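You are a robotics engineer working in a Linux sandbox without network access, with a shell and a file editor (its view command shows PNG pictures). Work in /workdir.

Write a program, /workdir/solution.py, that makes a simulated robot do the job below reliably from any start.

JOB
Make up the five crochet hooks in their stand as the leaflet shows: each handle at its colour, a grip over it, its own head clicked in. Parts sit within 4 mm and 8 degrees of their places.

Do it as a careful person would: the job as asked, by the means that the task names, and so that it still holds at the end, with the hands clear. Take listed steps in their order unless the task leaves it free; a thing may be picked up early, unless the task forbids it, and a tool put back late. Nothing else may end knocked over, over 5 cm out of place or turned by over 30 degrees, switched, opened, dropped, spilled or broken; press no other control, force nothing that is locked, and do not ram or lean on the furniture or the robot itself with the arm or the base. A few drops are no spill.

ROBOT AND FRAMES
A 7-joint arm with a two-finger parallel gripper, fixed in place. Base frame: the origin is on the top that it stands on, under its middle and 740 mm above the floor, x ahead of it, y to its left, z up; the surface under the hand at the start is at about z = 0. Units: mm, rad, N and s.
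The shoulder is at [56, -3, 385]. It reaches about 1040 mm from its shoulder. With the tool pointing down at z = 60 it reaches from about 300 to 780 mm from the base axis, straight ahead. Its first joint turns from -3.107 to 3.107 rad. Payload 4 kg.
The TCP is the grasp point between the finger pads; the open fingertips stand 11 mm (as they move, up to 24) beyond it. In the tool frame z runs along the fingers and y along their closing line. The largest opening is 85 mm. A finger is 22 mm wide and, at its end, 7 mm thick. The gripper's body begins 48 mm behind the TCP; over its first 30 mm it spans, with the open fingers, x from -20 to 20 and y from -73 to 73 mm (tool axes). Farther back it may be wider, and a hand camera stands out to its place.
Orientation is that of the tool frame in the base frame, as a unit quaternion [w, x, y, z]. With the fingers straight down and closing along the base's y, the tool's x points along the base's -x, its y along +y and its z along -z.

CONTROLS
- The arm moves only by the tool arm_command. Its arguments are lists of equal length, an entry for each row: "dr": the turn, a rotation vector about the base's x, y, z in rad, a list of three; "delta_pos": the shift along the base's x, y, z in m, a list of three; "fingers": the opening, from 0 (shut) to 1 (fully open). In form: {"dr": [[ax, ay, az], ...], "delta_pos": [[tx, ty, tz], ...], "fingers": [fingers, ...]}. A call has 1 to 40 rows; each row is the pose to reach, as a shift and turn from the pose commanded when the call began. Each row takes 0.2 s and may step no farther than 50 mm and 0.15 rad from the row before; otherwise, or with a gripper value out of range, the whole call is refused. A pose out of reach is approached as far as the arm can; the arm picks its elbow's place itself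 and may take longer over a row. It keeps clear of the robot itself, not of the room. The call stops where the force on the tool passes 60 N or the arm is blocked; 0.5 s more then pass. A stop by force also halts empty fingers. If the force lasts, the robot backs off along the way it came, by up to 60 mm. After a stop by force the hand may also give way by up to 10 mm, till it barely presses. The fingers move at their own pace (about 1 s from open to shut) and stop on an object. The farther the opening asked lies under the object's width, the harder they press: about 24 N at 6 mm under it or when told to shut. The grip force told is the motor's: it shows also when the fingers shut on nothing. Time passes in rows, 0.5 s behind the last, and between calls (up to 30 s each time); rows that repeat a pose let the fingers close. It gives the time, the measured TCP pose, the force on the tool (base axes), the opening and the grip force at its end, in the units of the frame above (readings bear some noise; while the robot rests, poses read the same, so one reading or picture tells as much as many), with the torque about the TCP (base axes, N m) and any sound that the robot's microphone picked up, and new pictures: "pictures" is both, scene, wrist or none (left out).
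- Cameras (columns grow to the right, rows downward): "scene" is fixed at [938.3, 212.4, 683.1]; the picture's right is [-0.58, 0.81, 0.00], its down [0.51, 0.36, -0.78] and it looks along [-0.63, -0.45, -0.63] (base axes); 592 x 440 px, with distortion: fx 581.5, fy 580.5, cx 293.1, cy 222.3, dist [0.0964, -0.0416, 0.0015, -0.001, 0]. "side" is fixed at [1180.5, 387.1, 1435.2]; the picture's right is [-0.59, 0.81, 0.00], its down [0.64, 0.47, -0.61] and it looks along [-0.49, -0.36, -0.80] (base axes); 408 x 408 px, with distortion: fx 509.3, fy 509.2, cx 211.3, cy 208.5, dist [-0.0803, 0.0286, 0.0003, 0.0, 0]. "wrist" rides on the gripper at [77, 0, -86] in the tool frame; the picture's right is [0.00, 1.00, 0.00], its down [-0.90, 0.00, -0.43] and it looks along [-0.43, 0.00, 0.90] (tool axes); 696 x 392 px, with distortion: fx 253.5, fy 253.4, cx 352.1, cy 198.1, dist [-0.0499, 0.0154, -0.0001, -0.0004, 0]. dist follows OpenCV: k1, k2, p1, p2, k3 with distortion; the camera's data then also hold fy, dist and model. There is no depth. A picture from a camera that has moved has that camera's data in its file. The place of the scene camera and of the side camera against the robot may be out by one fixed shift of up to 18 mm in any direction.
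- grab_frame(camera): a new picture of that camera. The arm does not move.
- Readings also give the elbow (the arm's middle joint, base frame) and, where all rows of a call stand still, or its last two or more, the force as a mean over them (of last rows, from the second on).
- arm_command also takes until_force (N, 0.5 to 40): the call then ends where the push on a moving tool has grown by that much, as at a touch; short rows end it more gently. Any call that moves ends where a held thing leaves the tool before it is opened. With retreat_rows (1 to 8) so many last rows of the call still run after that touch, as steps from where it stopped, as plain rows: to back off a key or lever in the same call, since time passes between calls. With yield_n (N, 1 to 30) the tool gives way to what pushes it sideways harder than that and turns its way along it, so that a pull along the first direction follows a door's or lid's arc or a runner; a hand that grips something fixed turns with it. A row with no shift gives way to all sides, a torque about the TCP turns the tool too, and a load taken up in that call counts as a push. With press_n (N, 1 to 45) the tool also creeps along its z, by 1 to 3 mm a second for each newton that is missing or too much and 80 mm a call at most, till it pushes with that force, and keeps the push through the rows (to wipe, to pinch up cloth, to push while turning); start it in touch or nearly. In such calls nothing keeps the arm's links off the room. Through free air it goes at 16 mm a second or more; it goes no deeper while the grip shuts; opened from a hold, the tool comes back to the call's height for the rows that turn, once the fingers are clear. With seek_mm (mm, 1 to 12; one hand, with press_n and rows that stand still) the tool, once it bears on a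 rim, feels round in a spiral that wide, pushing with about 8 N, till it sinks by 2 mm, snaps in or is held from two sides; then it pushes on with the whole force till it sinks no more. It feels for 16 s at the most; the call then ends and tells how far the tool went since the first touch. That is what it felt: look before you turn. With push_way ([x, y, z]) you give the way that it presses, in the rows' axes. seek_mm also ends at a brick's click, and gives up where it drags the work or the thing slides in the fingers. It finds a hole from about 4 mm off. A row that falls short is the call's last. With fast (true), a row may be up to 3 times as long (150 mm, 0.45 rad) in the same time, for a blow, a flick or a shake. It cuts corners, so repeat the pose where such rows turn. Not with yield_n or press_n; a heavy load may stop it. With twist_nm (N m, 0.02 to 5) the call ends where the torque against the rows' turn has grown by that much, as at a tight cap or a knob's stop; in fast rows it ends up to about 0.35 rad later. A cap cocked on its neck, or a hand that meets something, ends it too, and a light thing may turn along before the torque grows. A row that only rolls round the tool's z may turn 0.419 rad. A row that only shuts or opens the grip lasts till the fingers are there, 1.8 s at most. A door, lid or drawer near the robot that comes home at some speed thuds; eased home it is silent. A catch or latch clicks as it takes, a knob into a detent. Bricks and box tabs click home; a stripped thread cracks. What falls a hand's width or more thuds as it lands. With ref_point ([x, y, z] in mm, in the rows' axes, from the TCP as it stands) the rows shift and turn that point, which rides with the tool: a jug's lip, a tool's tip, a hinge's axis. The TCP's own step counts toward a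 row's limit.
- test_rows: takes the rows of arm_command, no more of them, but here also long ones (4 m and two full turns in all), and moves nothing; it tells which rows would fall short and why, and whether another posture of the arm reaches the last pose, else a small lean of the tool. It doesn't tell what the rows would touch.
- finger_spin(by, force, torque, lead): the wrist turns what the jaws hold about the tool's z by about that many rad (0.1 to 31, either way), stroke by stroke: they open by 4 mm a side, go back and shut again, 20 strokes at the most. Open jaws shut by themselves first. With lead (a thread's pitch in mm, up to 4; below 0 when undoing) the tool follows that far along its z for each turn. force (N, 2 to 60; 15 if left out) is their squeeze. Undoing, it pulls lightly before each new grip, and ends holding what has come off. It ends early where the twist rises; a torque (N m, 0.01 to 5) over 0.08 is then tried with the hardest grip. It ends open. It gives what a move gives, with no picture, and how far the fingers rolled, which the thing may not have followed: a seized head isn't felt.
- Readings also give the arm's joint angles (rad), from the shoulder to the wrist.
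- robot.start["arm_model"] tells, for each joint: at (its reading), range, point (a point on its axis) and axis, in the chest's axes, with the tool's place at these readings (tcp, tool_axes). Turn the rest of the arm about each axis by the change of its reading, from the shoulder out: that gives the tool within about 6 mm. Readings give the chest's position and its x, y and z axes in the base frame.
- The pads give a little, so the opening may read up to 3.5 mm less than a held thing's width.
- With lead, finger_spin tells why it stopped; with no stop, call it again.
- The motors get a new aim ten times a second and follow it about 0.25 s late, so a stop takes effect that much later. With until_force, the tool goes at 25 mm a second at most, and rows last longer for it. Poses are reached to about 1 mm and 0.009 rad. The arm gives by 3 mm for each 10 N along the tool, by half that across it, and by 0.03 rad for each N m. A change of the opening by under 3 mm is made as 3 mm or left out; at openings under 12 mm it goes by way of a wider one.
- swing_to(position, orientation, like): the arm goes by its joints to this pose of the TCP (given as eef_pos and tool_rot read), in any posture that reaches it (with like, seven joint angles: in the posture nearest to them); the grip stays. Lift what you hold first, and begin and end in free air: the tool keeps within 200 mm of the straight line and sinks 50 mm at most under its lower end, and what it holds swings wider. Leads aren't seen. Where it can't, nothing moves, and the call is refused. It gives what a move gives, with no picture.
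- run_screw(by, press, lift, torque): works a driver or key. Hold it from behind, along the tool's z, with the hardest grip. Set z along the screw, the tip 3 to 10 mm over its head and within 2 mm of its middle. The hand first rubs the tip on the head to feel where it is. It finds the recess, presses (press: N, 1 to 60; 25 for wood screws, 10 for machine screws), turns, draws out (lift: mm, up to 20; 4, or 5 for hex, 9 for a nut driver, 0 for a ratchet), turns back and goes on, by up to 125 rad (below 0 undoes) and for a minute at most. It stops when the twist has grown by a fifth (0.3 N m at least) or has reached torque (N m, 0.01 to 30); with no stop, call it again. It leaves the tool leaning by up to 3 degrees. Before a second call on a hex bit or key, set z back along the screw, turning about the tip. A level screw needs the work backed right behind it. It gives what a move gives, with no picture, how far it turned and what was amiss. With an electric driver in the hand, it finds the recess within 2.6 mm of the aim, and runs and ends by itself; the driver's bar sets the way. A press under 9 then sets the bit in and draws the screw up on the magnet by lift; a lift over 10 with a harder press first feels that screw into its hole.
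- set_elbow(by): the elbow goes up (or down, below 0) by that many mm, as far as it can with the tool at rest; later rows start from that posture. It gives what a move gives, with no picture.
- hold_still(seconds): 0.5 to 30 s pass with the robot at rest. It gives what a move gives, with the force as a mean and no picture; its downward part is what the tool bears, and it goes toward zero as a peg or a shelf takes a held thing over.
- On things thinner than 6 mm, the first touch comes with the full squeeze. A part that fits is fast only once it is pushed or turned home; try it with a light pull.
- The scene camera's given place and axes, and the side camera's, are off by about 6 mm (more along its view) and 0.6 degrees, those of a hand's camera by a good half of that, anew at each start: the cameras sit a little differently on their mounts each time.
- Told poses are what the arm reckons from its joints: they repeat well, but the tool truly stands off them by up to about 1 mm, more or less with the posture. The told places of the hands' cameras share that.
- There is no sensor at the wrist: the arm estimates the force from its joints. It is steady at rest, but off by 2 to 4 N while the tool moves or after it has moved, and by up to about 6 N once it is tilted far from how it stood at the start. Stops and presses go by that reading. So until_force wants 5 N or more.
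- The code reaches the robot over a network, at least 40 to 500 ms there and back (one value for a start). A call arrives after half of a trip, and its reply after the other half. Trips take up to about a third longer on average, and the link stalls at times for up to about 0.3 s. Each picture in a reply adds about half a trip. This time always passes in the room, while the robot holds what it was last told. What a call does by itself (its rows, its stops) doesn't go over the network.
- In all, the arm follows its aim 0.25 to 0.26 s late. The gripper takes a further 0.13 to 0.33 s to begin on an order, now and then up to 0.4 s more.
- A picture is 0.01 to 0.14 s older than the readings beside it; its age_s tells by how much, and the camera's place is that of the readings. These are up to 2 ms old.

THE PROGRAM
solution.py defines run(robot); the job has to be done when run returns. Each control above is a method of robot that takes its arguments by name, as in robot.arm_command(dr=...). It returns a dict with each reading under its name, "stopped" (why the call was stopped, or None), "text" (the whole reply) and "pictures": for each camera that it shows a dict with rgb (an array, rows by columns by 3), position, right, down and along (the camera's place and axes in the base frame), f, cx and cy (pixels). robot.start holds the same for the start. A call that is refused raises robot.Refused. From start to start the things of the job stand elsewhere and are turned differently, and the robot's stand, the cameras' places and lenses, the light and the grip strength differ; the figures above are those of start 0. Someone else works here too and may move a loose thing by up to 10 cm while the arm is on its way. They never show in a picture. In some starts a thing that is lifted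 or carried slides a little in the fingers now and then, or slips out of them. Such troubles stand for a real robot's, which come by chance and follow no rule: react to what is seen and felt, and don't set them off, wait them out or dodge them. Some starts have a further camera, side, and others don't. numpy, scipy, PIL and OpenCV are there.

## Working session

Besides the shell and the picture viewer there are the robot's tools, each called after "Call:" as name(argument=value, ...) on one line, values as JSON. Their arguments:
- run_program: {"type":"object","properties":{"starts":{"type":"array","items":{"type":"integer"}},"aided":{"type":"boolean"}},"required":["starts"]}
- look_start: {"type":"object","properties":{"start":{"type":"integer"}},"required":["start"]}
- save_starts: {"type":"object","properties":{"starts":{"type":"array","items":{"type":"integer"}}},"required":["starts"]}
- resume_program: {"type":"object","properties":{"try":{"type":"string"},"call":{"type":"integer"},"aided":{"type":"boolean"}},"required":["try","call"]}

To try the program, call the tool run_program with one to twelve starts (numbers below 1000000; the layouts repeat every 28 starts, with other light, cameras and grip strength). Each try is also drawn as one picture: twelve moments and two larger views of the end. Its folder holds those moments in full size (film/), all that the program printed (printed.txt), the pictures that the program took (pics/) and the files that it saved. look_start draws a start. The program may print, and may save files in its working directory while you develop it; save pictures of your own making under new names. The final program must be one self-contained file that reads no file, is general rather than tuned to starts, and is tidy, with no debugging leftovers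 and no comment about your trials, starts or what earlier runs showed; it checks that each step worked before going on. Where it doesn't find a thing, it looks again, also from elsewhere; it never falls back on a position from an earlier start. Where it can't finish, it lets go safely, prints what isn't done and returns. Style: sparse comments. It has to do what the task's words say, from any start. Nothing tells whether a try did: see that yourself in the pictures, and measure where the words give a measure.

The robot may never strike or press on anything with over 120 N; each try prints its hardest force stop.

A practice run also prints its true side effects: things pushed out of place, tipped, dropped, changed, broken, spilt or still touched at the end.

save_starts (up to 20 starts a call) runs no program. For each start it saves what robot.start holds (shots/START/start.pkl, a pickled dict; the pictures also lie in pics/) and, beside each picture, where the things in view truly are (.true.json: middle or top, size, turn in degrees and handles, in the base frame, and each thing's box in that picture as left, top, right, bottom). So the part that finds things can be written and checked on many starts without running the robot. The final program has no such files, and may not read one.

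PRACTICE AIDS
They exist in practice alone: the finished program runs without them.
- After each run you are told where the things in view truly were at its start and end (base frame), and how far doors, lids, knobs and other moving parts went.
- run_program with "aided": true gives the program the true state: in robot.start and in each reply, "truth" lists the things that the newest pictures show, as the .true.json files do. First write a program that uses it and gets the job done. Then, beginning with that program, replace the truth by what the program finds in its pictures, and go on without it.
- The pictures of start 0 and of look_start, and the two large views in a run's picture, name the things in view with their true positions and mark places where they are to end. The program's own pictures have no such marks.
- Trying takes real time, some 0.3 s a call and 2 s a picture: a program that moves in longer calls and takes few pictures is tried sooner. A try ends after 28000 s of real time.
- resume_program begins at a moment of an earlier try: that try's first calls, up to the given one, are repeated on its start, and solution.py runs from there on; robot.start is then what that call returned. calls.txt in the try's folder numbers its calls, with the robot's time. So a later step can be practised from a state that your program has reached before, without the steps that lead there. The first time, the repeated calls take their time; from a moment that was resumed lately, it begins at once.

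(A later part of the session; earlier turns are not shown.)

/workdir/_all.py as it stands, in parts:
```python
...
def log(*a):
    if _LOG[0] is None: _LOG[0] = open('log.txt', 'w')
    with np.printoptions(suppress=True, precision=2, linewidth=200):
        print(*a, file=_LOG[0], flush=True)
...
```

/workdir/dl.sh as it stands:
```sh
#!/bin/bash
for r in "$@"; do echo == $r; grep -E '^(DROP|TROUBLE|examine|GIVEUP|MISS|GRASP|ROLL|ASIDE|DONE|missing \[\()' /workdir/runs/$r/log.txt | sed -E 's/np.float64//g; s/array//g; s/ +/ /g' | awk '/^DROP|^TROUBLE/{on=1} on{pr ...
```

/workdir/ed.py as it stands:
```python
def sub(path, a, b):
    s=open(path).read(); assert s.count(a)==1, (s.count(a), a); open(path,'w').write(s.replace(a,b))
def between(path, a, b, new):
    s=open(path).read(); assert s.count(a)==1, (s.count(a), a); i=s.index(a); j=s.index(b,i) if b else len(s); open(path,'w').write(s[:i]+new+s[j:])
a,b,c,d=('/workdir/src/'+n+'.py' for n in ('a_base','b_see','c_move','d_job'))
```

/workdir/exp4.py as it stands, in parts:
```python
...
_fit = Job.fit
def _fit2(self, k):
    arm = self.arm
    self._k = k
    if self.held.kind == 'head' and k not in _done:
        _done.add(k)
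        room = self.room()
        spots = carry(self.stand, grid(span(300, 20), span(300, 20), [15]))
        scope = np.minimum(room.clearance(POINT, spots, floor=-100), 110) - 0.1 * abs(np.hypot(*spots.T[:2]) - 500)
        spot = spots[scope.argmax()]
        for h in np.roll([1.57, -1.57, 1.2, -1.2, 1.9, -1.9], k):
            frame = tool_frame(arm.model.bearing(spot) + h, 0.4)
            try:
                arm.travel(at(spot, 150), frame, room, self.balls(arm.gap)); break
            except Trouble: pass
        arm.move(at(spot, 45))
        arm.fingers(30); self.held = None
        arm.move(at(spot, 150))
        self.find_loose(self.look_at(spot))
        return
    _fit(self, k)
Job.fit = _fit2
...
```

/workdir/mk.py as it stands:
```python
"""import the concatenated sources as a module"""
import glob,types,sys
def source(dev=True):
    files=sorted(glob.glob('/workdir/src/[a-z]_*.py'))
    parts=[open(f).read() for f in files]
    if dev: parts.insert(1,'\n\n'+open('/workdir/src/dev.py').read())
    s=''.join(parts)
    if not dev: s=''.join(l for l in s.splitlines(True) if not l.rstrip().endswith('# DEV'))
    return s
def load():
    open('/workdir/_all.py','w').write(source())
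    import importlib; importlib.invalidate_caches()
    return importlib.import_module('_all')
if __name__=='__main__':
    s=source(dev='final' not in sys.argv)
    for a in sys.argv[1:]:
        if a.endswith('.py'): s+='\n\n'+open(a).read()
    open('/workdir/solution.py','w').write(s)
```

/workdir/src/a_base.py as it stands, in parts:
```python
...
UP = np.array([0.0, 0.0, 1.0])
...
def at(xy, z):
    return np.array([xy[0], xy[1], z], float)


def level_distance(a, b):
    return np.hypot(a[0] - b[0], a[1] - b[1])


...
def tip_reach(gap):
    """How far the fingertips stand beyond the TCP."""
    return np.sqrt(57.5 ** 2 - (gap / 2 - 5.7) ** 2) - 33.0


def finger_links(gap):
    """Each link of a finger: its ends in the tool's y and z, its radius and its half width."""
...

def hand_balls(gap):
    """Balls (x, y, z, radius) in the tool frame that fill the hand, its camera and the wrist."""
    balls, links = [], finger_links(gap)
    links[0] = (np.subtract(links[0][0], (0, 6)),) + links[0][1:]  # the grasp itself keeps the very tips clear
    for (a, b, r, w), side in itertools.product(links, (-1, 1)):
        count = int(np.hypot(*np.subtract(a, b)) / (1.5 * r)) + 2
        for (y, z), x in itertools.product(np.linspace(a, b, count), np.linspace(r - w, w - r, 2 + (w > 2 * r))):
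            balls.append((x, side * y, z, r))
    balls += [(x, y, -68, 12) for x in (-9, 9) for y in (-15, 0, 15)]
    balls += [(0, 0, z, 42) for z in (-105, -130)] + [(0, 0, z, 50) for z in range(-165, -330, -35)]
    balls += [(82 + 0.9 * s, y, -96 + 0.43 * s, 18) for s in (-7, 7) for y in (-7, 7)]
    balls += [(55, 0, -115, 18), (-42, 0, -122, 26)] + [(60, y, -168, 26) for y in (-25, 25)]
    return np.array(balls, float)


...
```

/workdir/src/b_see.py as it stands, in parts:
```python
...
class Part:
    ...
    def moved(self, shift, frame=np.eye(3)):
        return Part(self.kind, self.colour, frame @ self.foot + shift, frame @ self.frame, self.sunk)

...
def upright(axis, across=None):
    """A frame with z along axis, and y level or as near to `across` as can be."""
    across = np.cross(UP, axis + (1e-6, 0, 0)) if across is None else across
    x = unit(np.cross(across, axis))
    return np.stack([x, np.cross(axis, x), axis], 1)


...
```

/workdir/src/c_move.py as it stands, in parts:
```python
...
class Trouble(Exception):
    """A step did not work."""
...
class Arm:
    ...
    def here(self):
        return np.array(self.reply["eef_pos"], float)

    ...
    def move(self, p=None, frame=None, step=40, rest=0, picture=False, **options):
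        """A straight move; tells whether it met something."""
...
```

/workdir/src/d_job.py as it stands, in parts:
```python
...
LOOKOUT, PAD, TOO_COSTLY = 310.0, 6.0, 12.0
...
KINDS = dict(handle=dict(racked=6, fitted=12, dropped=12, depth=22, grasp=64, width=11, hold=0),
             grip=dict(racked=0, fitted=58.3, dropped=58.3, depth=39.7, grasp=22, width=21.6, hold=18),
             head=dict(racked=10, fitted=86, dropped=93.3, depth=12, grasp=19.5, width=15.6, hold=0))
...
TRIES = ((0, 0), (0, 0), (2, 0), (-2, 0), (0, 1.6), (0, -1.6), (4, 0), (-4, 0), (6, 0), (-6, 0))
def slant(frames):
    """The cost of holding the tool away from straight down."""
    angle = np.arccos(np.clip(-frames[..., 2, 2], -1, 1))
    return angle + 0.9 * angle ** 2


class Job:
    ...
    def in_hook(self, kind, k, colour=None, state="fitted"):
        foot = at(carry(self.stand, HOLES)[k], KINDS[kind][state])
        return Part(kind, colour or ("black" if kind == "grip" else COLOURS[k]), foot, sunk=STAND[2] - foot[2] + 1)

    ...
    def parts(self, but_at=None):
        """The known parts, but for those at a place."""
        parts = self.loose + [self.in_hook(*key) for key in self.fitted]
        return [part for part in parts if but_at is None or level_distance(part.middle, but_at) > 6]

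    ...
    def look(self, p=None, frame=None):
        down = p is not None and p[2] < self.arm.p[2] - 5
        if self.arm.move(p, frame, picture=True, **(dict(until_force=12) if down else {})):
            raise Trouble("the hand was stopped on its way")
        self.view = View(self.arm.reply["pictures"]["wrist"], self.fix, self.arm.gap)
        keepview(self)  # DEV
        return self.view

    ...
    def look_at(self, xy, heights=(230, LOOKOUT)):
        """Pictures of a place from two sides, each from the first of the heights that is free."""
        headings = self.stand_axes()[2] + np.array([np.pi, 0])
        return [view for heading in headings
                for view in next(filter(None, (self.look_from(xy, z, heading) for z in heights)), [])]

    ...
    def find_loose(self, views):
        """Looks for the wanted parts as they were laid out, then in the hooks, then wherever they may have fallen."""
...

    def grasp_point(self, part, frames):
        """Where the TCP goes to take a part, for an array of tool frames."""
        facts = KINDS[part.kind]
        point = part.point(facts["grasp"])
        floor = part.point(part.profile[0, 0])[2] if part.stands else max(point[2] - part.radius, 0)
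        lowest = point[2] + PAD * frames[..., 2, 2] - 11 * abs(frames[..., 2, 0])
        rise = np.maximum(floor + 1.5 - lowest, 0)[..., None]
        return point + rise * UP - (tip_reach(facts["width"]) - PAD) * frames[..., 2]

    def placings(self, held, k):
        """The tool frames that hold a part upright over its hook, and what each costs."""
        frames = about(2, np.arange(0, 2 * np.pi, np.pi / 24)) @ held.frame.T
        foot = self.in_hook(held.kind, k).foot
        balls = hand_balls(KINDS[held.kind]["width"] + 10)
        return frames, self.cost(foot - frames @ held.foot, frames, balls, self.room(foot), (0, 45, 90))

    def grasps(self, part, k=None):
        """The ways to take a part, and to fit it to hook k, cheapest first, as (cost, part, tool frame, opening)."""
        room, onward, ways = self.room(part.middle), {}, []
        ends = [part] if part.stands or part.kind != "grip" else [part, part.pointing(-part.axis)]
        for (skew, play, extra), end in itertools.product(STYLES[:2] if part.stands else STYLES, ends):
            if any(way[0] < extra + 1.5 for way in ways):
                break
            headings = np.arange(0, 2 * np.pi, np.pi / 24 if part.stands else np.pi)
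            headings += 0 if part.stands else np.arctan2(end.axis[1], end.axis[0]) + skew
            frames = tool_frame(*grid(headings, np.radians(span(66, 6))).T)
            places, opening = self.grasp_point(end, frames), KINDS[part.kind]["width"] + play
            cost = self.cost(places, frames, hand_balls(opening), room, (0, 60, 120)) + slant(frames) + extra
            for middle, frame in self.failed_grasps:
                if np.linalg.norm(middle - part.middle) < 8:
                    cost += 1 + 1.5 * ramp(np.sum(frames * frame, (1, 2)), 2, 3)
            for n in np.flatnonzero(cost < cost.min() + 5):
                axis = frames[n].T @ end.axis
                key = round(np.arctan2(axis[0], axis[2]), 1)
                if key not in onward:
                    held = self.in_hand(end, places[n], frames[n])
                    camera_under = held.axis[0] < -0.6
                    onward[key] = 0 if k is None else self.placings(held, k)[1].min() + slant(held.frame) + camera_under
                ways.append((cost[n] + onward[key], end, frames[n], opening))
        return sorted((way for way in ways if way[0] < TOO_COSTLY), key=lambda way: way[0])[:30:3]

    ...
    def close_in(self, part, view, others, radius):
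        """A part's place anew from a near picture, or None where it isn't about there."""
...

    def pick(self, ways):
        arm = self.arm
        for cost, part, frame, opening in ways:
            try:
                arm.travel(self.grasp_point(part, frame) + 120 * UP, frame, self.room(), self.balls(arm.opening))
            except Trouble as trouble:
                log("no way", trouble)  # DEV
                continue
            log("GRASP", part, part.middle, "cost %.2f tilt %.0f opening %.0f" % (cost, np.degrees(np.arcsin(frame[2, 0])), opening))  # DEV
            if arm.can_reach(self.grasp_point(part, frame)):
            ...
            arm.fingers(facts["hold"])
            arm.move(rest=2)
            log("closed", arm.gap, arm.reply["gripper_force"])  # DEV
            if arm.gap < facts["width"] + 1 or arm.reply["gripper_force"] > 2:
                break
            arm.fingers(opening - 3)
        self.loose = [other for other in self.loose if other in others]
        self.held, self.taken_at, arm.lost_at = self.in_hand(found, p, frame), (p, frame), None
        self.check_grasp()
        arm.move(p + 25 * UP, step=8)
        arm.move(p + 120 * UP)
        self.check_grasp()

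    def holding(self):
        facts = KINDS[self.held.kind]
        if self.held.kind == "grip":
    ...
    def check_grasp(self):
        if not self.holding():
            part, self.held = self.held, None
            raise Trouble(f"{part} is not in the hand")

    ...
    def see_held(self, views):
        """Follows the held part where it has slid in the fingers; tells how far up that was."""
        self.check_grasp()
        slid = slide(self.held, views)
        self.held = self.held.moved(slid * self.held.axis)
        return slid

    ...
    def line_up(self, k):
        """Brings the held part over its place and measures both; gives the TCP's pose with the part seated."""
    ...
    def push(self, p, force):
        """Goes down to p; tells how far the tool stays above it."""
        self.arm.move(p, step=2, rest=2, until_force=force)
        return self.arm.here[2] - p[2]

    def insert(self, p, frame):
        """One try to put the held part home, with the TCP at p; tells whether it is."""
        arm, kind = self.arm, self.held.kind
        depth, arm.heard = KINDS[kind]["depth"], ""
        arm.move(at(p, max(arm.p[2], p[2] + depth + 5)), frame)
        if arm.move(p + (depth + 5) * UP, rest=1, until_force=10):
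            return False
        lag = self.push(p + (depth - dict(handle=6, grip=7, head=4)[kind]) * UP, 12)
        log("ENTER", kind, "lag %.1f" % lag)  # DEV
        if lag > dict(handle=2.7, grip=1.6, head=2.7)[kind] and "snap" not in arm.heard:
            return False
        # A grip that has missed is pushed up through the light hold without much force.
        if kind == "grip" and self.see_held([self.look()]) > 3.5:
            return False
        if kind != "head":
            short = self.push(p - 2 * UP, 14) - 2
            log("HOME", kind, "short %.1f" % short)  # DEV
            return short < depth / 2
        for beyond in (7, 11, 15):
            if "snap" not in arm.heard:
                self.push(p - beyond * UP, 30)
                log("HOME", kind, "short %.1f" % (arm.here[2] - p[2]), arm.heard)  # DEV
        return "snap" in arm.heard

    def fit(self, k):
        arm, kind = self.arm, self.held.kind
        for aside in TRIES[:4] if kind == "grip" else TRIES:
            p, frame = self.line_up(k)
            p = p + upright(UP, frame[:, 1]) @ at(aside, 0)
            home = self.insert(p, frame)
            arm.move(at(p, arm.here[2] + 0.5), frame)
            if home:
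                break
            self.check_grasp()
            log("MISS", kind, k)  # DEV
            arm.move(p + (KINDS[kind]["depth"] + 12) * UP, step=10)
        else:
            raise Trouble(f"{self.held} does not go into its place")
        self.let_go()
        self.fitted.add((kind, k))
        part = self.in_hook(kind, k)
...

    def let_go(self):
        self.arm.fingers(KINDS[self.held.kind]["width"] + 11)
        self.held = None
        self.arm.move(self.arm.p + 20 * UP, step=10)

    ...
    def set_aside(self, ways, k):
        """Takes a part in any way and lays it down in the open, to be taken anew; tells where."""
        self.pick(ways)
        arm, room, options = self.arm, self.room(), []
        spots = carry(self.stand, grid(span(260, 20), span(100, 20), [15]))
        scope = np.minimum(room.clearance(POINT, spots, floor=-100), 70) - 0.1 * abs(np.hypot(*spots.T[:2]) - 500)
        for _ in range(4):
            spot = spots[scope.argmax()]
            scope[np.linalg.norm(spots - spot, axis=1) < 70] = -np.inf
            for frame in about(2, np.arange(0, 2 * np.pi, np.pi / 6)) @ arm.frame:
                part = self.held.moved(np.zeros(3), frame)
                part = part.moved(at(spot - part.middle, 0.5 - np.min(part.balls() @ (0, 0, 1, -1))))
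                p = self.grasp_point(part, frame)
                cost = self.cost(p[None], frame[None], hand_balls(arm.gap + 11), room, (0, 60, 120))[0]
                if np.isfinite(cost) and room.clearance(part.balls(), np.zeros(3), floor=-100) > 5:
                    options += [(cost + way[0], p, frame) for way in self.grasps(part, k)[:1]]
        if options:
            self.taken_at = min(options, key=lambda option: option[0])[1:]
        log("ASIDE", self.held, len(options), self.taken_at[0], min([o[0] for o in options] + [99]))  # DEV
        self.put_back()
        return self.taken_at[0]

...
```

```bash
cd /workdir && ./dl.sh 019_start2 | head -14; for r in 019_start2 019_start5; do echo $r; grep -E '^(T |GRASP the [a-z]+ head|ENTER head|HOME head|MISS|TROUBLE)' runs/$r/log.txt | sed -E 's/ +/ /g; s/\.0//g' | cut -c1-200 | head -36; done
```

```text
== 019_start2
TROUBLE the yellow handle is not in its place
examine the yellow head share 0.36 score 0.78 [ 431.18 -310.21 16.08] [-0.82 -0.57 0. ]
examine a grip share 0.13 score 0.26 [ 391.15 -340.19 31.19] [-0.61 -0.79 0. ]
examine a grip share 0.05 score 0.05 [ 385.83 -348.58 34.98] [-0.81 -0.59 -0. ]
examine a grip share 0.76 score 0.58 [ 396.47 -325.53 10.68] [ 0.92 0.39 -0. ]
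      8 missing [('handle', 'yellow', 1)]
TROUBLE a handle is nowhere to be seen
examine a grip share 0.05 score 0.25 [ 399.22 -342.17 34.27] [-0.99 -0.15 -0. ]
examine a grip share 0.06 score 0.13 [ 393.55 -346.72 42.52] [-0.99 -0.13 0. ]
examine a grip share 0.00 score 0.00 [ 453.12 -401.38 19.5 ] [0. 0. 1.]
      4 missing [('handle', 'yellow', 1), ('grip', 'black', 1)]
examine a grip share 0.71 score 0.59 [ 396.43 -325.2 10.39] [-0.92 -0.38 -0. ]
      4 missing [('handle', 'yellow', 1)]
019_start2
MISS grip 4
GRASP the red head [ 180.92 -356.47 29.55] cost 1.15 tilt -6 opening 32
GRASP the red head [ 381. -332.54 7.83] cost 3.79 tilt 54 opening 32
T [('grip', [159, -531, 78], 1, 94), ('ndle', [158, -531, 55], 1, 147), ('head', [159, -531, 129], 1, -112)] [ 145.9 -541.1 129.1] [2.7, 0.5, 1.8] 
ENTER head lag 0.8
T [('grip', [159, -531, 77], 1, 94), ('ndle', [158, -531, 55], 1, 147), ('head', [159, -532, 120], 0, -112)] [ 145.8 -542.4 119.6] [2.7, 0.5, 9.6] snap
HOME head short -0.8 snap
GRASP the purple head [ 142.98 -323.95 29.55] cost 1.28 tilt -12 opening 32
GRASP the purple head [ 389.48 -318.43 6.97] cost 4.27 tilt -42 opening 32
T [('grip', [92, -450, 78], 0, -139), ('ndle', [91, -450, 55], 0, 147), ('head', [91, -450, 131], 1, -110)] [ 75.7 -461.9 126.1] [2.5, 0.2, 0.2] 
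ENTER head lag 0.3
T [('grip', [91, -451, 78], 1, -141), ('ndle', [91, -451, 55], 2, 146), ('head', [91, -452, 122], 0, -110)] [ 76.1 -464. 117.2] [2.6, 0.9, 11.5] 
HOME head short -0.6 
T [('grip', [91, -452, 77], 2, -141), ('ndle', [91, -451, 55], 2, 146), ('head', [91, -453, 121], 1, -110)] [ 75.8 -464.1 116.5] [2, 0.1, 18.4] 
HOME head short -1.3 
T [('grip', [92, -452, 77], 3, -141), ('ndle', [92, -451, 55], 3, 146), ('head', [91, -454, 121], 1, -110)] [ 76.2 -465.2 116.1] [1.6, 0, 24.6] snap
HOME head short -1.7 snap
GRASP the yellow head [ 104.99 -291.39 29.55] cost 1.81 tilt -12 opening 32
GRASP the yellow head [ 369.78 -337.54 7.33] cost 4.20 tilt -42 opening 32
T [('ndle', [59, -409, 55], 0, 132), ('grip', [59, -408, 78], 0, 143), ('head', [58, -408, 131], 0, -112)] [ 40.8 -415.7 125.7] [3.4, 0.9, -0.6] 
ENTER head lag -0.2
T [('ndle', [59, -410, 55], 1, 132), ('grip', [59, -410, 78], 1, 143), ('head', [58, -410, 123], 0, -112)] [ 40.8 -417.8 117.6] [2, 1, 14.6] 
HOME head short -0.2 
T [('ndle', [59, -410, 55], 1, 132), ('grip', [59, -410, 77], 1, 143), ('head', [58, -411, 122], 1, -112)] [ 40.5 -417.9 117. ] [1.3, 1.5, 20.7] 
HOME head short -0.8 
T [('ndle', [59, -410, 55], 1, 131), ('grip', [59, -410, 77], 1, 142), ('head', [57, -411, 122], 1, -112)] [ 40.3 -418.3 116.3] [0.8, 2.4, 27.9] 
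HOME head short -1.5 
MISS head 4
TROUBLE the yellow handle is not in its place
TROUBLE a handle is nowhere to be seen
TROUBLE a handle is nowhere to be seen
TROUBLE a handle is nowhere to be seen
TROUBLE a handle is nowhere to be seen
TROUBLE a handle is nowhere to be seen
TROUBLE a handle is nowhere to be seen
019_start5
GRASP the red head [ 250.46 -363.12 29.55] cost 0.96 tilt -6 opening 32
GRASP the red head [ 571.48 -367.1 7.68] cost 4.25 tilt -24 opening 32
T [('grip', [212, -484, 78], 0, -125), ('ndle', [213, -484, 55], 0, 117), ('head', [212, -484, 129], 0, 90)] [ 222.4 -466.3 121.4] [-0.2, -0.2, 5.3] 
ENTER head lag 0.5
T [('grip', [212, -486, 77], 2, -125), ('ndle', [212, -486, 55], 2, 117), ('head', [212, -486, 124], 1, 90)] [ 222.3 -468.6 116. ] [-1.3, 2.1, 23.1] 
HOME head short 3 
T [('grip', [212, -486, 77], 2, -126), ('ndle', [212, -486, 55], 2, 117), ('head', [212, -486, 124], 2, 90)] [ 222.1 -468.8 115.6] [-1.5, 1.8, 29.6] 
HOME head short 2.6 
T [('grip', [212, -487, 77], 2, -126), ('ndle', [212, -486, 55], 2, 117), ('head', [212, -486, 124], 2, 89)] [ 222. -469.1 115.3] [-1.4, 3.2, 37.1] 
HOME head short 2.3 
MISS head 1
TROUBLE the red handle is not in its place
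TROUBLE the red handle does not show in its place
TROUBLE a handle is nowhere to be seen
TROUBLE a handle is nowhere to be seen
TROUBLE a handle is nowhere to be seen
TROUBLE a handle is nowhere to be seen
TROUBLE the red handle is no longer where it was
```

```bash
cd /workdir && cat > /tmp/e5.py <<'E'
import sys; sys.path.insert(0,'/workdir')
from ed import *
between(d,'    def grasp_point(self','    def placings(','''    def grasp_point(self, part, frames):
        """Where the TCP goes to take a part, for an array of tool frames.

        The fingertips stay clear of the part's lower end, which has to go into its place, and of what it lies on.
        """
        def extent(way):
            return PAD * (frames[..., 2] @ way) + 11 * abs(frames[..., 0] @ way) + 1.5

        facts = KINDS[part.kind]
        point = part.point(np.maximum(facts["grasp"], part.profile[0, 0] + extent(-part.axis))[..., None])
        rise = 0 if part.stands else np.maximum(extent(-UP) - np.minimum(part.radius, point[..., 2]), 0)[..., None]
        return point + rise * UP - (tip_reach(facts["width"]) - PAD) * frames[..., 2]

''')
sub(d,'''        self.check_grasp()
        arm.move(p + 25 * UP, step=8)
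        arm.move(p + 120 * UP)
        self.check_grasp()
''','''        self.check_grasp()

    def lift(self):
        self.arm.move(self.arm.p + 25 * UP, step=8)
        self.arm.move(self.arm.p + 95 * UP)
        self.check_grasp()
''')
sub(d,'    def pick(self, ways):\n','    def take(self, ways):\n        """Closes the fingers on a part, in the first of the ways that is in reach."""\n')
between(d,'    def insert(self','    def let_go(','''    def insert(self, p, frame):
        """One try to put the held part in, with the TCP at p; tells whether it went in."""
        arm, kind = self.arm, self.held.kind
        depth = KINDS[kind]["depth"]
        arm.move(at(p, max(arm.p[2], p[2] + depth + 5)), frame)
        if arm.move(p + (depth + 5) * UP, rest=1, until_force=10):
            return False
        lag = self.push(p + (depth - dict(handle=6, grip=7, head=4)[kind]) * UP, 12)
        log("ENTER", kind, "lag %.1f" % lag)  # DEV
        if lag > dict(handle=2.7, grip=1.6, head=2.7)[kind] and not self.clicked():
            return False
        if kind == "head":
            self.click(p)
            return True
        # A grip that has missed is pushed up through the light hold without much force.
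        if kind == "grip" and self.see_held([self.look()]) > 3.5:
            return False
        short = self.push(p - 2 * UP, 14) - 2
        log("HOME", kind, "short %.1f" % short)  # DEV
        return short < depth / 2

    def clicked(self):
        return "snap" in self.arm.heard

    def click(self, p):
        """Pushes a head on until it clicks. The arm gives way, so it is sent beyond p."""
        for beyond in (7, 11, 15, 19):
            if not self.clicked():
                self.push(p - beyond * UP, 30)
                log("HOME head", "short %.1f" % (self.arm.here[2] - p[2]), self.arm.heard)  # DEV

    def fit(self, k):
        """Puts the part that was just taken into hook k, and lets go of it."""
        arm, kind = self.arm, self.held.kind
        part, foot = self.in_hook(kind, k), self.held.moved(arm.p, arm.frame).foot
        arm.heard = ""
        # A head whose pin is in already would pull the whole hook out if it were lifted.
        if kind == "head" and level_distance(foot, part.foot) < 4 and foot[2] < KINDS[kind]["dropped"] + 3:
            p = arm.p + (part.foot[2] - foot[2]) * UP
            self.click(p)
        else:
            self.lift()
            p = self.bring_in(k)
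        arm.move(at(p, arm.here[2] + 0.5))
        self.let_go()
        if kind == "head" and not self.clicked():
            raise Trouble(f"{part} has not clicked in")
        self.fitted.add((kind, k))
        found = self.close_in(part, self.look(arm.p + 50 * UP), self.parts(part.foot), 3)
        log("FITTED", kind, k, found and found.middle - part.middle)  # DEV
        if found is None or level_distance(found.middle, part.middle) > 4:
            raise Trouble(f"{part} does not show in its place")
        self.failed_grasps.pop()

    def bring_in(self, k):
        """Tries at and round the measured place until the held part goes in; gives the TCP's place for that."""
        arm, kind = self.arm, self.held.kind
        for aside in TRIES[:4] if kind == "grip" else TRIES:
            p, frame = self.line_up(k)
            p = p + upright(UP, frame[:, 1]) @ at(aside, 0)
            if self.insert(p, frame):
                return p
            self.check_grasp()
            log("MISS", kind, k)  # DEV
            arm.move(at(p, max(arm.here[2], p[2] + KINDS[kind]["depth"]) + 12), step=10)
        raise Trouble(f"{self.held} does not go into its place")

''')
sub(d,'''        self.pick(ways)
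        arm, room, options''','''        self.take(ways)
        self.lift()
        arm, room, options''')
sub(d,'''            self.pick(ways)
            self.fit(k)''','''            self.take(ways)
            self.fit(k)''')
for f in ('/workdir/exp3.py','/workdir/exp4.py'):
    s=open(f).read().replace('Job.fit','Job.bring_in').replace('    _fit(self, k)','    return _fit(self, k)')
    open(f,'w').write(s)
sub('/workdir/exp4.py','''        self.find_loose(self.look_at(spot))
        return
''','''        raise Trouble('laid down')
''')
E
python3 /tmp/e5.py; python3 mk.py exp4.py; grep -n "def back_off" -A12 src/d_job.py | head -3
```

```text
592:    def back_off(self):
593-        arm = self.arm
594-        if self.held is not None and not self.holding():
```

Call:
run_program(starts=[2,5], aided=true)

```text
start 2: the program ran to its end; ended at 1255 s after 531 calls; force stops 0; side effects: none; picture: runs/020_start2/film.png
truly, at the start (base frame, mm): hook stand middle [125.0, -490.0, 17.0], turned 129.0 degrees; green hook handle middle [363.0, -487.0, 49.0], turned 147.0 degrees; rubber grip middle [196.0, -704.0, 20.0], turned 86.0 degrees; red hook handle middle [279.0, -433.0, 49.0], turned 147.0 degrees; rubber grip middle [233.0, -632.0, 20.0], turned -20.0 degrees; blue hook handle middle [447.0, -542.0, 49.0], turned 147.0 degrees; rubber grip middle [20.0, -338.0, 20.0], turned -161.0 degrees; purple hook handle middle [321.0, -460.0, 49.0], turned 147.0 degrees; rubber grip middle [-28.0, -281.0, 20.0], turned 102.0 degrees; yellow hook handle middle [405.0, -514.0, 49.0], turned 147.0 degrees; rubber grip middle [-69.0, -342.0, 20.0], turned 90.0 degrees; green hook head middle [67.0, -258.0, 44.0], turned 139.0 degrees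; red hook head middle [181.0, -356.0, 44.0], turned 139.0 degrees; blue hook head middle [29.0, -226.0, 44.0], turned 139.0 degrees; purple hook head middle [143.0, -323.0, 44.0], turned 139.0 degrees; yellow hook head middle [105.0, -291.0, 44.0], turned 139.0 degrees
truly, at the end (base frame, mm): hook stand middle [125.0, -490.0, 17.0], turned 129.0 degrees; green hook handle middle [190.0, -571.0, 55.0], turned 147.0 degrees; rubber grip middle [158.0, -530.0, 78.0], turned 93.0 degrees; red hook handle middle [158.0, -530.0, 55.0], turned 147.0 degrees; rubber grip middle [190.0, -570.0, 78.0], turned -20.0 degrees; blue hook handle middle [124.0, -489.0, 55.0], turned 147.0 degrees; rubber grip middle [91.0, -450.0, 78.0], turned -139.0 degrees; purple hook handle middle [91.0, -450.0, 55.0], turned 140.0 degrees; rubber grip middle [124.0, -490.0, 78.0], turned 154.0 degrees; yellow hook handle middle [59.0, -409.0, 55.0], turned 125.0 degrees; rubber grip middle [59.0, -410.0, 78.0], turned 127.0 degrees; green hook head middle [190.0, -571.0, 120.0], turned 52.0 degrees; red hook head middle [157.0, -530.0, 120.0], turned -119.0 degrees; blue hook head middle [124.0, -489.0, 120.0], turned 99.0 degrees; purple hook head middle [92.0, -450.0, 120.0], turned -111.0 degrees; yellow hook head middle [59.0, -409.0, 120.0], turned -109.0 degrees

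start 5: the program ran to its end; ended at 1305 s after 516 calls; force stops 0; side effects: none; picture: runs/020_start5/film.png
truly, at the start (base frame, mm): hook stand middle [172.0, -453.0, 17.0], turned 142.0 degrees; green hook handle middle [367.0, -333.0, 49.0], turned 125.0 degrees; rubber grip middle [420.0, -691.0, 20.0], turned -171.0 degrees; red hook handle middle [310.0, -251.0, 49.0], turned 125.0 degrees; rubber grip middle [365.0, -529.0, 20.0], turned -55.0 degrees; blue hook handle middle [425.0, -415.0, 49.0], turned 125.0 degrees; rubber grip middle [76.0, -302.0, 20.0], turned 171.0 degrees; purple hook handle middle [339.0, -292.0, 49.0], turned 125.0 degrees; rubber grip middle [21.0, -324.0, 20.0], turned 147.0 degrees; yellow hook handle middle [396.0, -374.0, 49.0], turned 125.0 degrees; rubber grip middle [-28.0, -279.0, 20.0], turned 88.0 degrees; green hook head middle [135.0, -268.0, 44.0], turned 141.0 degrees; red hook head middle [251.0, -363.0, 44.0], turned 141.0 degrees; blue hook head middle [96.0, -237.0, 44.0], turned 141.0 degrees; purple hook head middle [212.0, -332.0, 44.0], turned 141.0 degrees; yellow hook head middle [174.0, -300.0, 44.0], turned 141.0 degrees
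truly, at the end (base frame, mm): hook stand middle [172.0, -453.0, 17.0], turned 142.0 degrees; green hook handle middle [254.0, -516.0, 55.0], turned 125.0 degrees; rubber grip middle [212.0, -485.0, 78.0], turned -124.0 degrees; red hook handle middle [212.0, -484.0, 55.0], turned 117.0 degrees; rubber grip middle [253.0, -516.0, 78.0], turned -55.0 degrees; blue hook handle middle [172.0, -452.0, 55.0], turned 125.0 degrees; rubber grip middle [171.0, -452.0, 78.0], turned -112.0 degrees; purple hook handle middle [130.0, -420.0, 55.0], turned 118.0 degrees; rubber grip middle [88.0, -388.0, 78.0], turned -172.0 degrees; yellow hook handle middle [89.0, -389.0, 55.0], turned 110.0 degrees; rubber grip middle [130.0, -420.0, 78.0], turned 142.0 degrees; green hook head middle [254.0, -516.0, 120.0], turned 35.0 degrees; red hook head middle [212.0, -484.0, 120.0], turned -153.0 degrees; blue hook head middle [171.0, -452.0, 120.0], turned 100.0 degrees; purple hook head middle [130.0, -421.0, 120.0], turned 140.0 degrees; yellow hook head middle [89.0, -389.0, 120.0], turned -108.0 degrees
```

```bash
cd /workdir && cat st.py; for r in 019_start2 020_start2 020_start5; do echo $r; grep -E '^(GRASP the [a-z]+ head.*\.[0-9]+\] cost [3-9]|HOME head|MISS|TROUBLE|examine a)' runs/$r/log.txt | grep -v 'laid down' | sed -E 's/ +/ /g; s/\.0//g' | cut -c1-100 | head -24 | tr '\n' ';'; echo; done; grep -B32 -A3 -m1 '^MISS grip' runs/019_start2/log.txt | sed -E 's/ +/ /g; s/q \[.*//; s/stopped in row ([0-9]+): the force on the tool changed by as much as was asked; the commanded pose.* F /STOP F /' | cut -c1-150 | grep -v -E 'VIEW|swing'
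```

```text
"""st.py GLOB : margins from logs"""
import sys,glob,re,numpy as np,collections
S=collections.defaultdict(list)
for r in sorted(sum((glob.glob('/workdir/runs/'+g) for g in sys.argv[1:]),[])):
    last=None
    for l in open(r+'/log.txt'):
        w=l.split()
        if not w: continue
        if w[0] in('TROUBLE','MISS','refused','look_from','examine','DROP','GIVEUP') or l.startswith(('no way','stand again')) or (w[0]=='missing' and w[1]!='[]'): print(r.split('/')[-1],l.strip()[:170])
        if w[0]=='ENTER': S['enter '+w[1]].append(float(w[3]))
        if w[0]=='HOME' and w[1]!='head': S['home '+w[1]].append(float(w[3]))
        if w[0]=='closed' and float(w[1])>17: S['grip gap'].append(float(w[1])); S['grip force'].append(float(w[2]))
        if w[0]=='check': S['check '+(w[3] if w[1]=='the' else 'grip')].append(float(w[-1]))
        if w[0]=='close_in':
            m=re.search(r'(handle|grip|head) score (\S+) share (\S+)',l); S['score '+m[1]].append(float(m[2])); S['share '+m[1]].append(float(m[3]))
        if w[0]=='stand' and w[1]=='labels': S['labels'].append(float(w[2])); S['stand share'].append(float(w[4]))
        if w[0]=='FITTED' and '[' in l: S['fitted '+w[1]].append(np.hypot(*map(float,re.findall(r'-?\d+\.\d*',l.split('[')[1])[:2])))
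        if w[0]=='slide' and float(w[2])>max(float(w[4])+0.45+0.03*abs(float(w[1])),1.7): S['slides'].append(float(w[1]))
        if w[0]=='GRASP': S['cost'].append(float(re.search(r'cost (\S+)',l)[1]))
for k in sorted(S): print('%-13s n=%3d'%(k,len(S[k])),np.percentile(S[k],[0,5,50,95,100]).round(2))
019_start2
MISS grip 4;GRASP the red head [ 381. -332.54 7.83] cost 3.79 tilt 54 opening 32;HOME head short -0.8 snap;GRASP the purple head [ 389.48 -318.43 6.97] cost 4.27 tilt -42 opening 32;HOME head short -0.6 ;HOME head short -1.3 ;HOME head short -1.7 snap;GRASP the yellow head [ 369.78 -337.54 7.33] cost 4.20 tilt -42 opening 32;HOME head short -0.2 ;HOME head short -0.8 ;HOME head short -1.5 ;MISS head 4;TROUBLE the yellow handle is not in its place;examine a grip share 0.13 score 0.26 [ 391.15 -340.19 31.19] [-0.61 -0.79 0. ];examine a grip share 05 score 05 [ 385.83 -348.58 34.98] [-0.81 -0.59 -0. ];examine a grip share 0.76 score 0.58 [ 396.47 -325.53 10.68] [ 0.92 0.39 -0. ];TROUBLE a handle is nowhere to be seen;examine a grip share 05 score 0.25 [ 399.22 -342.17 34.27] [-0.99 -0.15 -0. ];examine a grip share 06 score 0.13 [ 393.55 -346.72 42.52] [-0.99 -0.13 0. ];examine a grip share 00 score 00 [ 453.12 -401.38 19.5 ] [0. 0. 1.];examine a grip share 0.71 score 0.59 [ 396.43 -325.2 10.39] [-0.92 -0.38 -0. ];TROUBLE a handle is nowhere to be seen;examine a grip share 00 score 00 [ 455.37 -402.35 19.5 ] [ 0. -0. 1.];examine a grip share 0.15 score 0.38 [ 390.89 -339.98 30.16] [ 0.61 0.79 -0. ];
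020_start2
GRASP the red head [ 386.37 -330.92 7.45] cost 3.78 tilt 54 opening 32;HOME head short -0.9 snap;GRASP the purple head [ 391.22 -315.77 7.74] cost 4.17 tilt -42 opening 32;HOME head short -1 snap;GRASP the yellow head [ 365.77 -338.47 7.81] cost 4.24 tilt -42 opening 32;HOME head short -2 snap;GRASP the green head [ 3711 -346.75 7.47] cost 3.74 tilt -36 opening 32;HOME head short 1.5 ;HOME head short -2.3 snap;GRASP the blue head [ 370.68 -344.39 7.68] cost 44 tilt 54 opening 32;HOME head short -1 snap;
020_start5
GRASP the red head [ 555.89 -376.18 7.18] cost 3.98 tilt -30 opening 32;HOME head short -0.2 snap;GRASP the purple head [ 560.37 -371.77 7.17] cost 3.92 tilt 54 opening 32;HOME head short -0.2 snap;GRASP the yellow head [ 543.82 -381.61 7.95] cost 46 tilt 54 opening 32;HOME head short -0.7 snap;GRASP the green head [ 550.46 -384.7 7.72] cost 3.64 tilt -42 opening 32;HOME head short -1.5 snap;HOME head short -1.7 snap;
GRASP a grip [ -69.04 -342.15 19.5 ] cost 0.62 tilt -12 opening 38
 . 354.6 move [ -70.5 -345.7 159.9] -> [-70.9, -345.7, 160.0] F [2.0, 0.0, -0.9] gap 37.6 
close_in a grip score 0.93 share 0.98 [0.32 0.03 0.01] [ 0.26 -0.04]
 . 359.1 move [ -70.2 -345.6 79.9] {'until_force': 12} -> [-70.2, -345.2, 80.0] F [1.6, 1.3, -1.3] gap 37.6 
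close_in a grip score 0.86 share 0.92 [ 0.14 -0.13 0.01] [ 0.2 -0.04]
 . 361.9 move [ -70. -345.8 39.9] {'until_force': 12} -> [-70.6, -346.2, 39.5] F [1.4, 0.1, -0.4] gap 37.6 
 . 363.4 move [ -70. -345.8 39.9] -> [-70.6, -346.1, 39.6] F [1.4, -0.2, 0.2] gap 19.6 
 . 364.7 move [ -70. -345.8 39.9] -> [-70.6, -346.1, 39.6] F [1.4, -0.2, 0.1] gap 19.6 
closed 19.6 4.9
 . 366.2 move [ -70. -345.8 64.9] -> [-70.4, -345.6, 65.1] F [0.6, -0.4, -0.9] gap 19.6 
 . 367.5 move [ -70. -345.8 159.9] -> [-70.1, -345.6, 160.2] F [1.3, -0.6, -1.3] gap 19.6 
 . 370.9 move [ 60.4 -413.1 193.9] -> [60.3, -412.8, 193.8] F [0.5, -0.7, -2.0] gap 19.6 
stand labels 0.93 share 0.92 sight 0.50 [-0.05 0.1 0.1 ]
 . 373.0 move [ 60.4 -413.1 173.9] {'until_force': 12} -> [60.4, -413.0, 173.5] F [0.8, 0.6, -0.2] gap 19.6 
slide 1.0 2.45 against 2.45
stand labels 0.92 share 0.96 sight 0.48 [ 0.29 0.41 -0.07]
close_in the yellow handle score 0.94 share 0.79 [-0.51 0.12 -0. ] [-0.12 0.07]
handle top at [-0.58 0.16 39.7 ]
 . 374.1 move [ 60. -412.5 173.9] -> [60.4, -413.1, 173.7] F [0.8, 0.7, -0.2] gap 19.6 
 . 376.3 move [ 60. -412.5 142.9] {'until_force': 10} -> [60.1, -411.8, 142.6] F [0.3, 0.7, -0.6] gap 19.6 
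 . 378.8 move [ 60. -412.5 130.9] {'until_force': 12} -> [59.7, -412.5, 130.8] F [1.1, -0.2, -0.6] gap 19.6 
ENTER grip lag -0.1
 . 380.1 move [ 60. -412.5 130.9] -> [59.7, -412.6, 130.9] F [1.1, -0.3, -0.6] gap 19.6 
slide 5.5 1.95 against 1.29
 . 381.1 move [ 60. -412.5 131.4] -> [59.7, -412.6, 130.9] F [1.2, -0.4, -0.6] gap 19.6 
MISS grip 4
 . 382.2 move [ 60. -412.5 149.9] -> [59.8, -412.2, 149.5] F [1.8, 0.7, -2.3] gap 19.6 
 . 384.1 move [ 61.5 -412.3 188.4] -> [61.7, -412.0, 188.4] F [1.8, -1.2, -1.3] gap 19.6 
```

```bash
cd /workdir && grep -A22 -m1 '^MISS grip' runs/019_start2/log.txt | grep -E '^(slide|ENTER|HOME|handle top|FITTED)'; grep -h -A3 '^ENTER grip' runs/0{15,18,19,20}_*/log.txt | grep '^slide' | awk '{print $2, $3-$5}' | sort -k2,2nr | head -8 | tr '\n' ';'; python3 st.py '020_*' | grep -v -E 'laid|examine' | tail -24
```

```text
slide -4.5 1.48 against 0.00
handle top at [-0.51  0.38 39.7 ]
ENTER grip lag -0.6
slide -4.25 2.96 against 0.50
HOME grip short 3.9
-4.25 2.46;5.5 0.66;-1.5 0.33;-1.25 0.12;5.75 0.11;-0.25 0;-0.25 0;-0.25 0;020_start2 refused [  69.22 -405.26  179.83] [-1.33  0.82  0.02  1.95 -1.12  0.85 -0.48] [-1.96  0.94 -0.    1.54 -0.57  1.37  2.68]
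check grip    n= 30 [0.56 0.59 0.66 0.76 0.77]
check head    n= 60 [0.   0.   0.68 0.97 0.98]
cost          n= 40 [0.03 0.04 1.06 4.17 4.24]
enter grip    n= 10 [-0.3 -0.3  0.1  0.3  0.3]
enter handle  n= 10 [-0.5  -0.41  0.    0.26  0.4 ]
enter head    n= 10 [0.   0.09 0.65 1.07 1.3 ]
fitted grip   n= 10 [0.45 0.47 0.79 1.08 1.17]
fitted handle n= 10 [0.29 0.34 0.67 1.07 1.13]
fitted head   n= 10 [0.29 0.34 0.9  1.58 1.68]
grip force    n= 10 [2.7  2.92 4.3  5.55 6.  ]
grip gap      n= 10 [19.2  19.34 19.6  20.1  20.1 ]
home grip     n= 10 [-0.8  -0.76 -0.45 -0.19 -0.1 ]
home handle   n= 10 [-1.2  -0.8  -0.05  0.41  0.5 ]
labels        n= 60 [0.   0.91 0.96 0.98 0.98]
score grip    n= 40 [0.45 0.64 0.88 0.95 0.96]
score handle  n= 40 [0.76 0.86 0.95 0.97 0.97]
score head    n= 50 [0.78 0.95 0.97 0.97 0.97]
share grip    n= 40 [0.36 0.45 0.76 1.   1.  ]
share handle  n= 40 [0.59 0.61 0.78 0.94 0.95]
share head    n= 50 [0.54 0.63 0.78 0.89 0.95]
slides        n=  1 [-1.5 -1.5 -1.5 -1.5 -1.5]
stand share   n= 60 [0.65 0.74 0.94 0.99 0.99]
```

```bash
cd /workdir && sed -n '1734,1786p' runs/017_start2/log.txt | sed -E 's/ +/ /g; s/q \[.*//; s/stopped in row ([0-9]+): the force on the tool changed by as much as was asked; the commanded pose.* F /STOP F /' | cut -c1-150 | grep -v -E 'swing'; sed -n '1806,1900p' runs/017_start2/log.txt | grep -E '^(check|examine|TRUTH)' | cut -c1-420 | head
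```

```text
GRASP a grip [ 84.21 -428.65 44.3 ] cost 9.08 tilt 66 opening 56
 . 2463.8 move [ 66. -423.8 175. ] -> [66.0, -424.3, 174.9] F [2.0, 0.9, 0.9] gap 56.0 
VIEW 246
close_in a grip score 0.77 share 0.85 [-0.26 -0.08 0.06] [-55.41 -14.6 ]
 . 2468.3 move [ 65.8 -423.9 95.1] {'until_force': 12} -> [66.4, -423.4, 95.4] F [0.3, 1.1, 0.6] gap 56.0 
VIEW 247
close_in a grip score 0.78 share 0.70 [ 0.23 0.01 -0.02] [-55.23 -15.25]
 . 2471.0 move [ 66. -423.9 55.1] {'until_force': 12} -> [66.0, -424.2, 55.0] F [1.1, 1.8, 1.0] gap 56.0 
 . 2472.5 move [ 66. -423.9 55.1] -> [66.7, -419.8, 55.1] F [1.0, 9.6, 2.4] gap 20.4 
 . 2473.8 move [ 66. -423.9 55.1] -> [66.8, -419.8, 55.0] F [1.0, 9.6, 2.5] gap 20.4 
closed 20.4 6.8
 . 2475.3 move [ 66. -423.9 80.1] -> [65.9, -423.6, 80.7] F [1.6, 0.9, 0.1] gap 20.4 
 . 2476.6 move [ 66. -423.9 175.1] -> [66.2, -423.3, 175.4] F [2.0, 1.2, 0.1] gap 20.4 
 . 2487.5 move [ 131.3 -498.5 180.7] -> [131.4, -498.5, 180.5] F [1.1, 1.0, -1.5] gap 20.4 
VIEW 248
stand labels 0.96 share 0.93 [-2.05 -2.95 1.8 ]
 . 2495.1 move [ 124.8 -490.1 230. ] -> [125.2, -490.4, 230.3] F [1.3, 0.8, -0.6] gap 20.4 
VIEW 249
 . 2506.4 move [ 124.8 -490.1 230. ] -> [124.8, -490.5, 230.2] F [2.1, 0.3, 0.3] gap 20.4 
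VIEW 250
stand again [ 122.87 -493.5 2.28]
 . 2510.1 move [ 114.4 -500. 180.7] -> [114.3, -499.5, 180.2] F [1.7, 2.1, 0.2] gap 20.4 
VIEW 251
stand labels 0.92 share 0.80 [0.33 0.41 0. ]
 . 2512.2 move [ 114.4 -500. 160.7] {'until_force': 12} -> [114.6, -499.6, 160.4] F [1.7, 0.2, 0.1] gap 20.4 
VIEW 252
slide -5.0 1.45 against 0.10
stand labels 0.93 share 0.72 [-0.14 -0.38 0.07]
close_in the blue handle score 0.73 share 0.62 [-0.22 -0.05 -0.01] [0.21 0.32]
handle top at [-0.1 0.13 39.69]
 . 2513.4 move [ 114.5 -499.8 160.7] -> [114.6, -499.8, 160.5] F [1.7, 0.1, 0.1] gap 20.4 
 . 2515.1 move [ 114.5 -499.8 141.7] {'until_force': 10} -> [114.6, -499.2, 141.8] F [2.3, 0.9, 1.0] gap 20.4 
 . 2517.6 move [ 114.5 -499.8 129.7] {'until_force': 12} -> [114.2, -499.9, 129.7] F [2.3, 1.4, -0.5] gap 21.2 
ENTER grip lag -0.0
 . 2519.0 move [ 114.5 -499.8 129.7] -> [114.1, -500.0, 129.9] F [2.4, 1.2, -0.7] gap 21.2 
VIEW 253
slide -5.0 2.86 against 0.00
 . 2523.8 move [ 114.5 -499.8 95. ] {'until_force': 14} -> [114.9, -501.4, 101.3] F [0.9, 2.2, 11.2] gap 21.2 
HOME grip short 4.3
 . 2524.7 move [ 114.5 -499.8 101.8] -> [114.5, -500.2, 101.5] F [1.1, 0.9, 0.7] gap 21.2 
 . 2526.1 move [ 114.5 -499.8 101.8] -> [114.4, -500.1, 101.4] F [0.8, 1.2, -0.6] gap 32.8 
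 . 2527.5 move [ 114.5 -499.8 121.8] -> [114.3, -499.3, 121.7] F [3.2, 0.4, 1.5] gap 32.8 
 . 2529.0 move [ 114.5 -499.8 171.8] -> [114.4, -499.8, 171.9] F [2.1, 0.9, -0.1] gap 32.8 
VIEW 254
close_in a grip score 0.82 share 0.75 [-0.23 0.38 -0.03] [-0.02 0.01]
FITTED grip 2 [-0.23 0.38 -0.03]
DONE grip
check a grip [ 190.82 -572.06   58.3 ] 0.70
check a grip [ 156.8  -532.73   58.3 ] 0.64
check a grip [ 122.77 -493.41   58.3 ] 0.53
check a grip [  88.75 -454.08   58.3 ] 0.78
check a grip [  54.73 -414.76   58.3 ] -0.00
check the yellow handle [  54.73 -414.76   12.  ] 0.90
check the red head [ 190.82 -572.06   93.3 ] 0.00
check the red head [ 156.8  -532.73   93.3 ] 0.40
check the red head [ 122.77 -493.41   93.3 ] 0.02
check the red head [  88.75 -454.08   93.3 ] -0.00
```

```bash
cd /workdir && cat > /tmp/e6.py <<'E'
import sys; sys.path.insert(0,'/workdir')
from ed import *
sub(a,'''    balls += [(x, y, -68, 12) for x in (-9, 9) for y in (-15, 0, 15)]
''','''    balls += [(x, y, -68, 12) for x in (-9, 9) for y in (-15, 0, 15)]
''')
between(a,'def hand_balls(gap):','    balls += [(x, y, -68, 12)','''def hand_balls(gap, play=0):
    """Balls (x, y, z, radius) in the tool frame that fill the hand, its camera and the wrist.

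    With play, they fill the fingers' way as these open that much farther.
    """
    balls = []
    for opening in np.linspace(gap, gap + play, int(np.ceil(play / 18)) + 1):
        links = finger_links(opening)
        links[0] = (np.subtract(links[0][0], (0, 6)),) + links[0][1:]  # the grasp itself keeps the very tips clear
        for (a, b, r, w), side in itertools.product(links, (-1, 1)):
            count = int(np.hypot(*np.subtract(a, b)) / (1.5 * r)) + 2
            for (y, z), x in itertools.product(np.linspace(a, b, count), np.linspace(r - w, w - r, 2 + (w > 2 * r))):
                balls.append((x, side * y, z, r))
''')
sub(d,'''hand_balls(KINDS[held.kind]["width"] + 10)''','''hand_balls(KINDS[held.kind]["width"], 10)''')
sub(d,'''            places, opening = self.grasp_point(end, frames), KINDS[part.kind]["width"] + play
            cost = self.cost(places, frames, hand_balls(opening), room, (0, 60, 120)) + slant(frames) + extra
''','''            places, width = self.grasp_point(end, frames), KINDS[part.kind]["width"]
            cost = self.cost(places, frames, hand_balls(width, play), room, (0, 60, 120)) + slant(frames) + extra
''')
sub(d,"ways.append((cost[n] + onward[key], end, frames[n], opening))","ways.append((cost[n] + onward[key], end, frames[n], width + play))")
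sub(d,"hand_balls(arm.gap + 11), room","hand_balls(arm.gap, 11), room")
E
python3 /tmp/e6.py; python3 mk.py exp3.py
```

```text
(no output)
```

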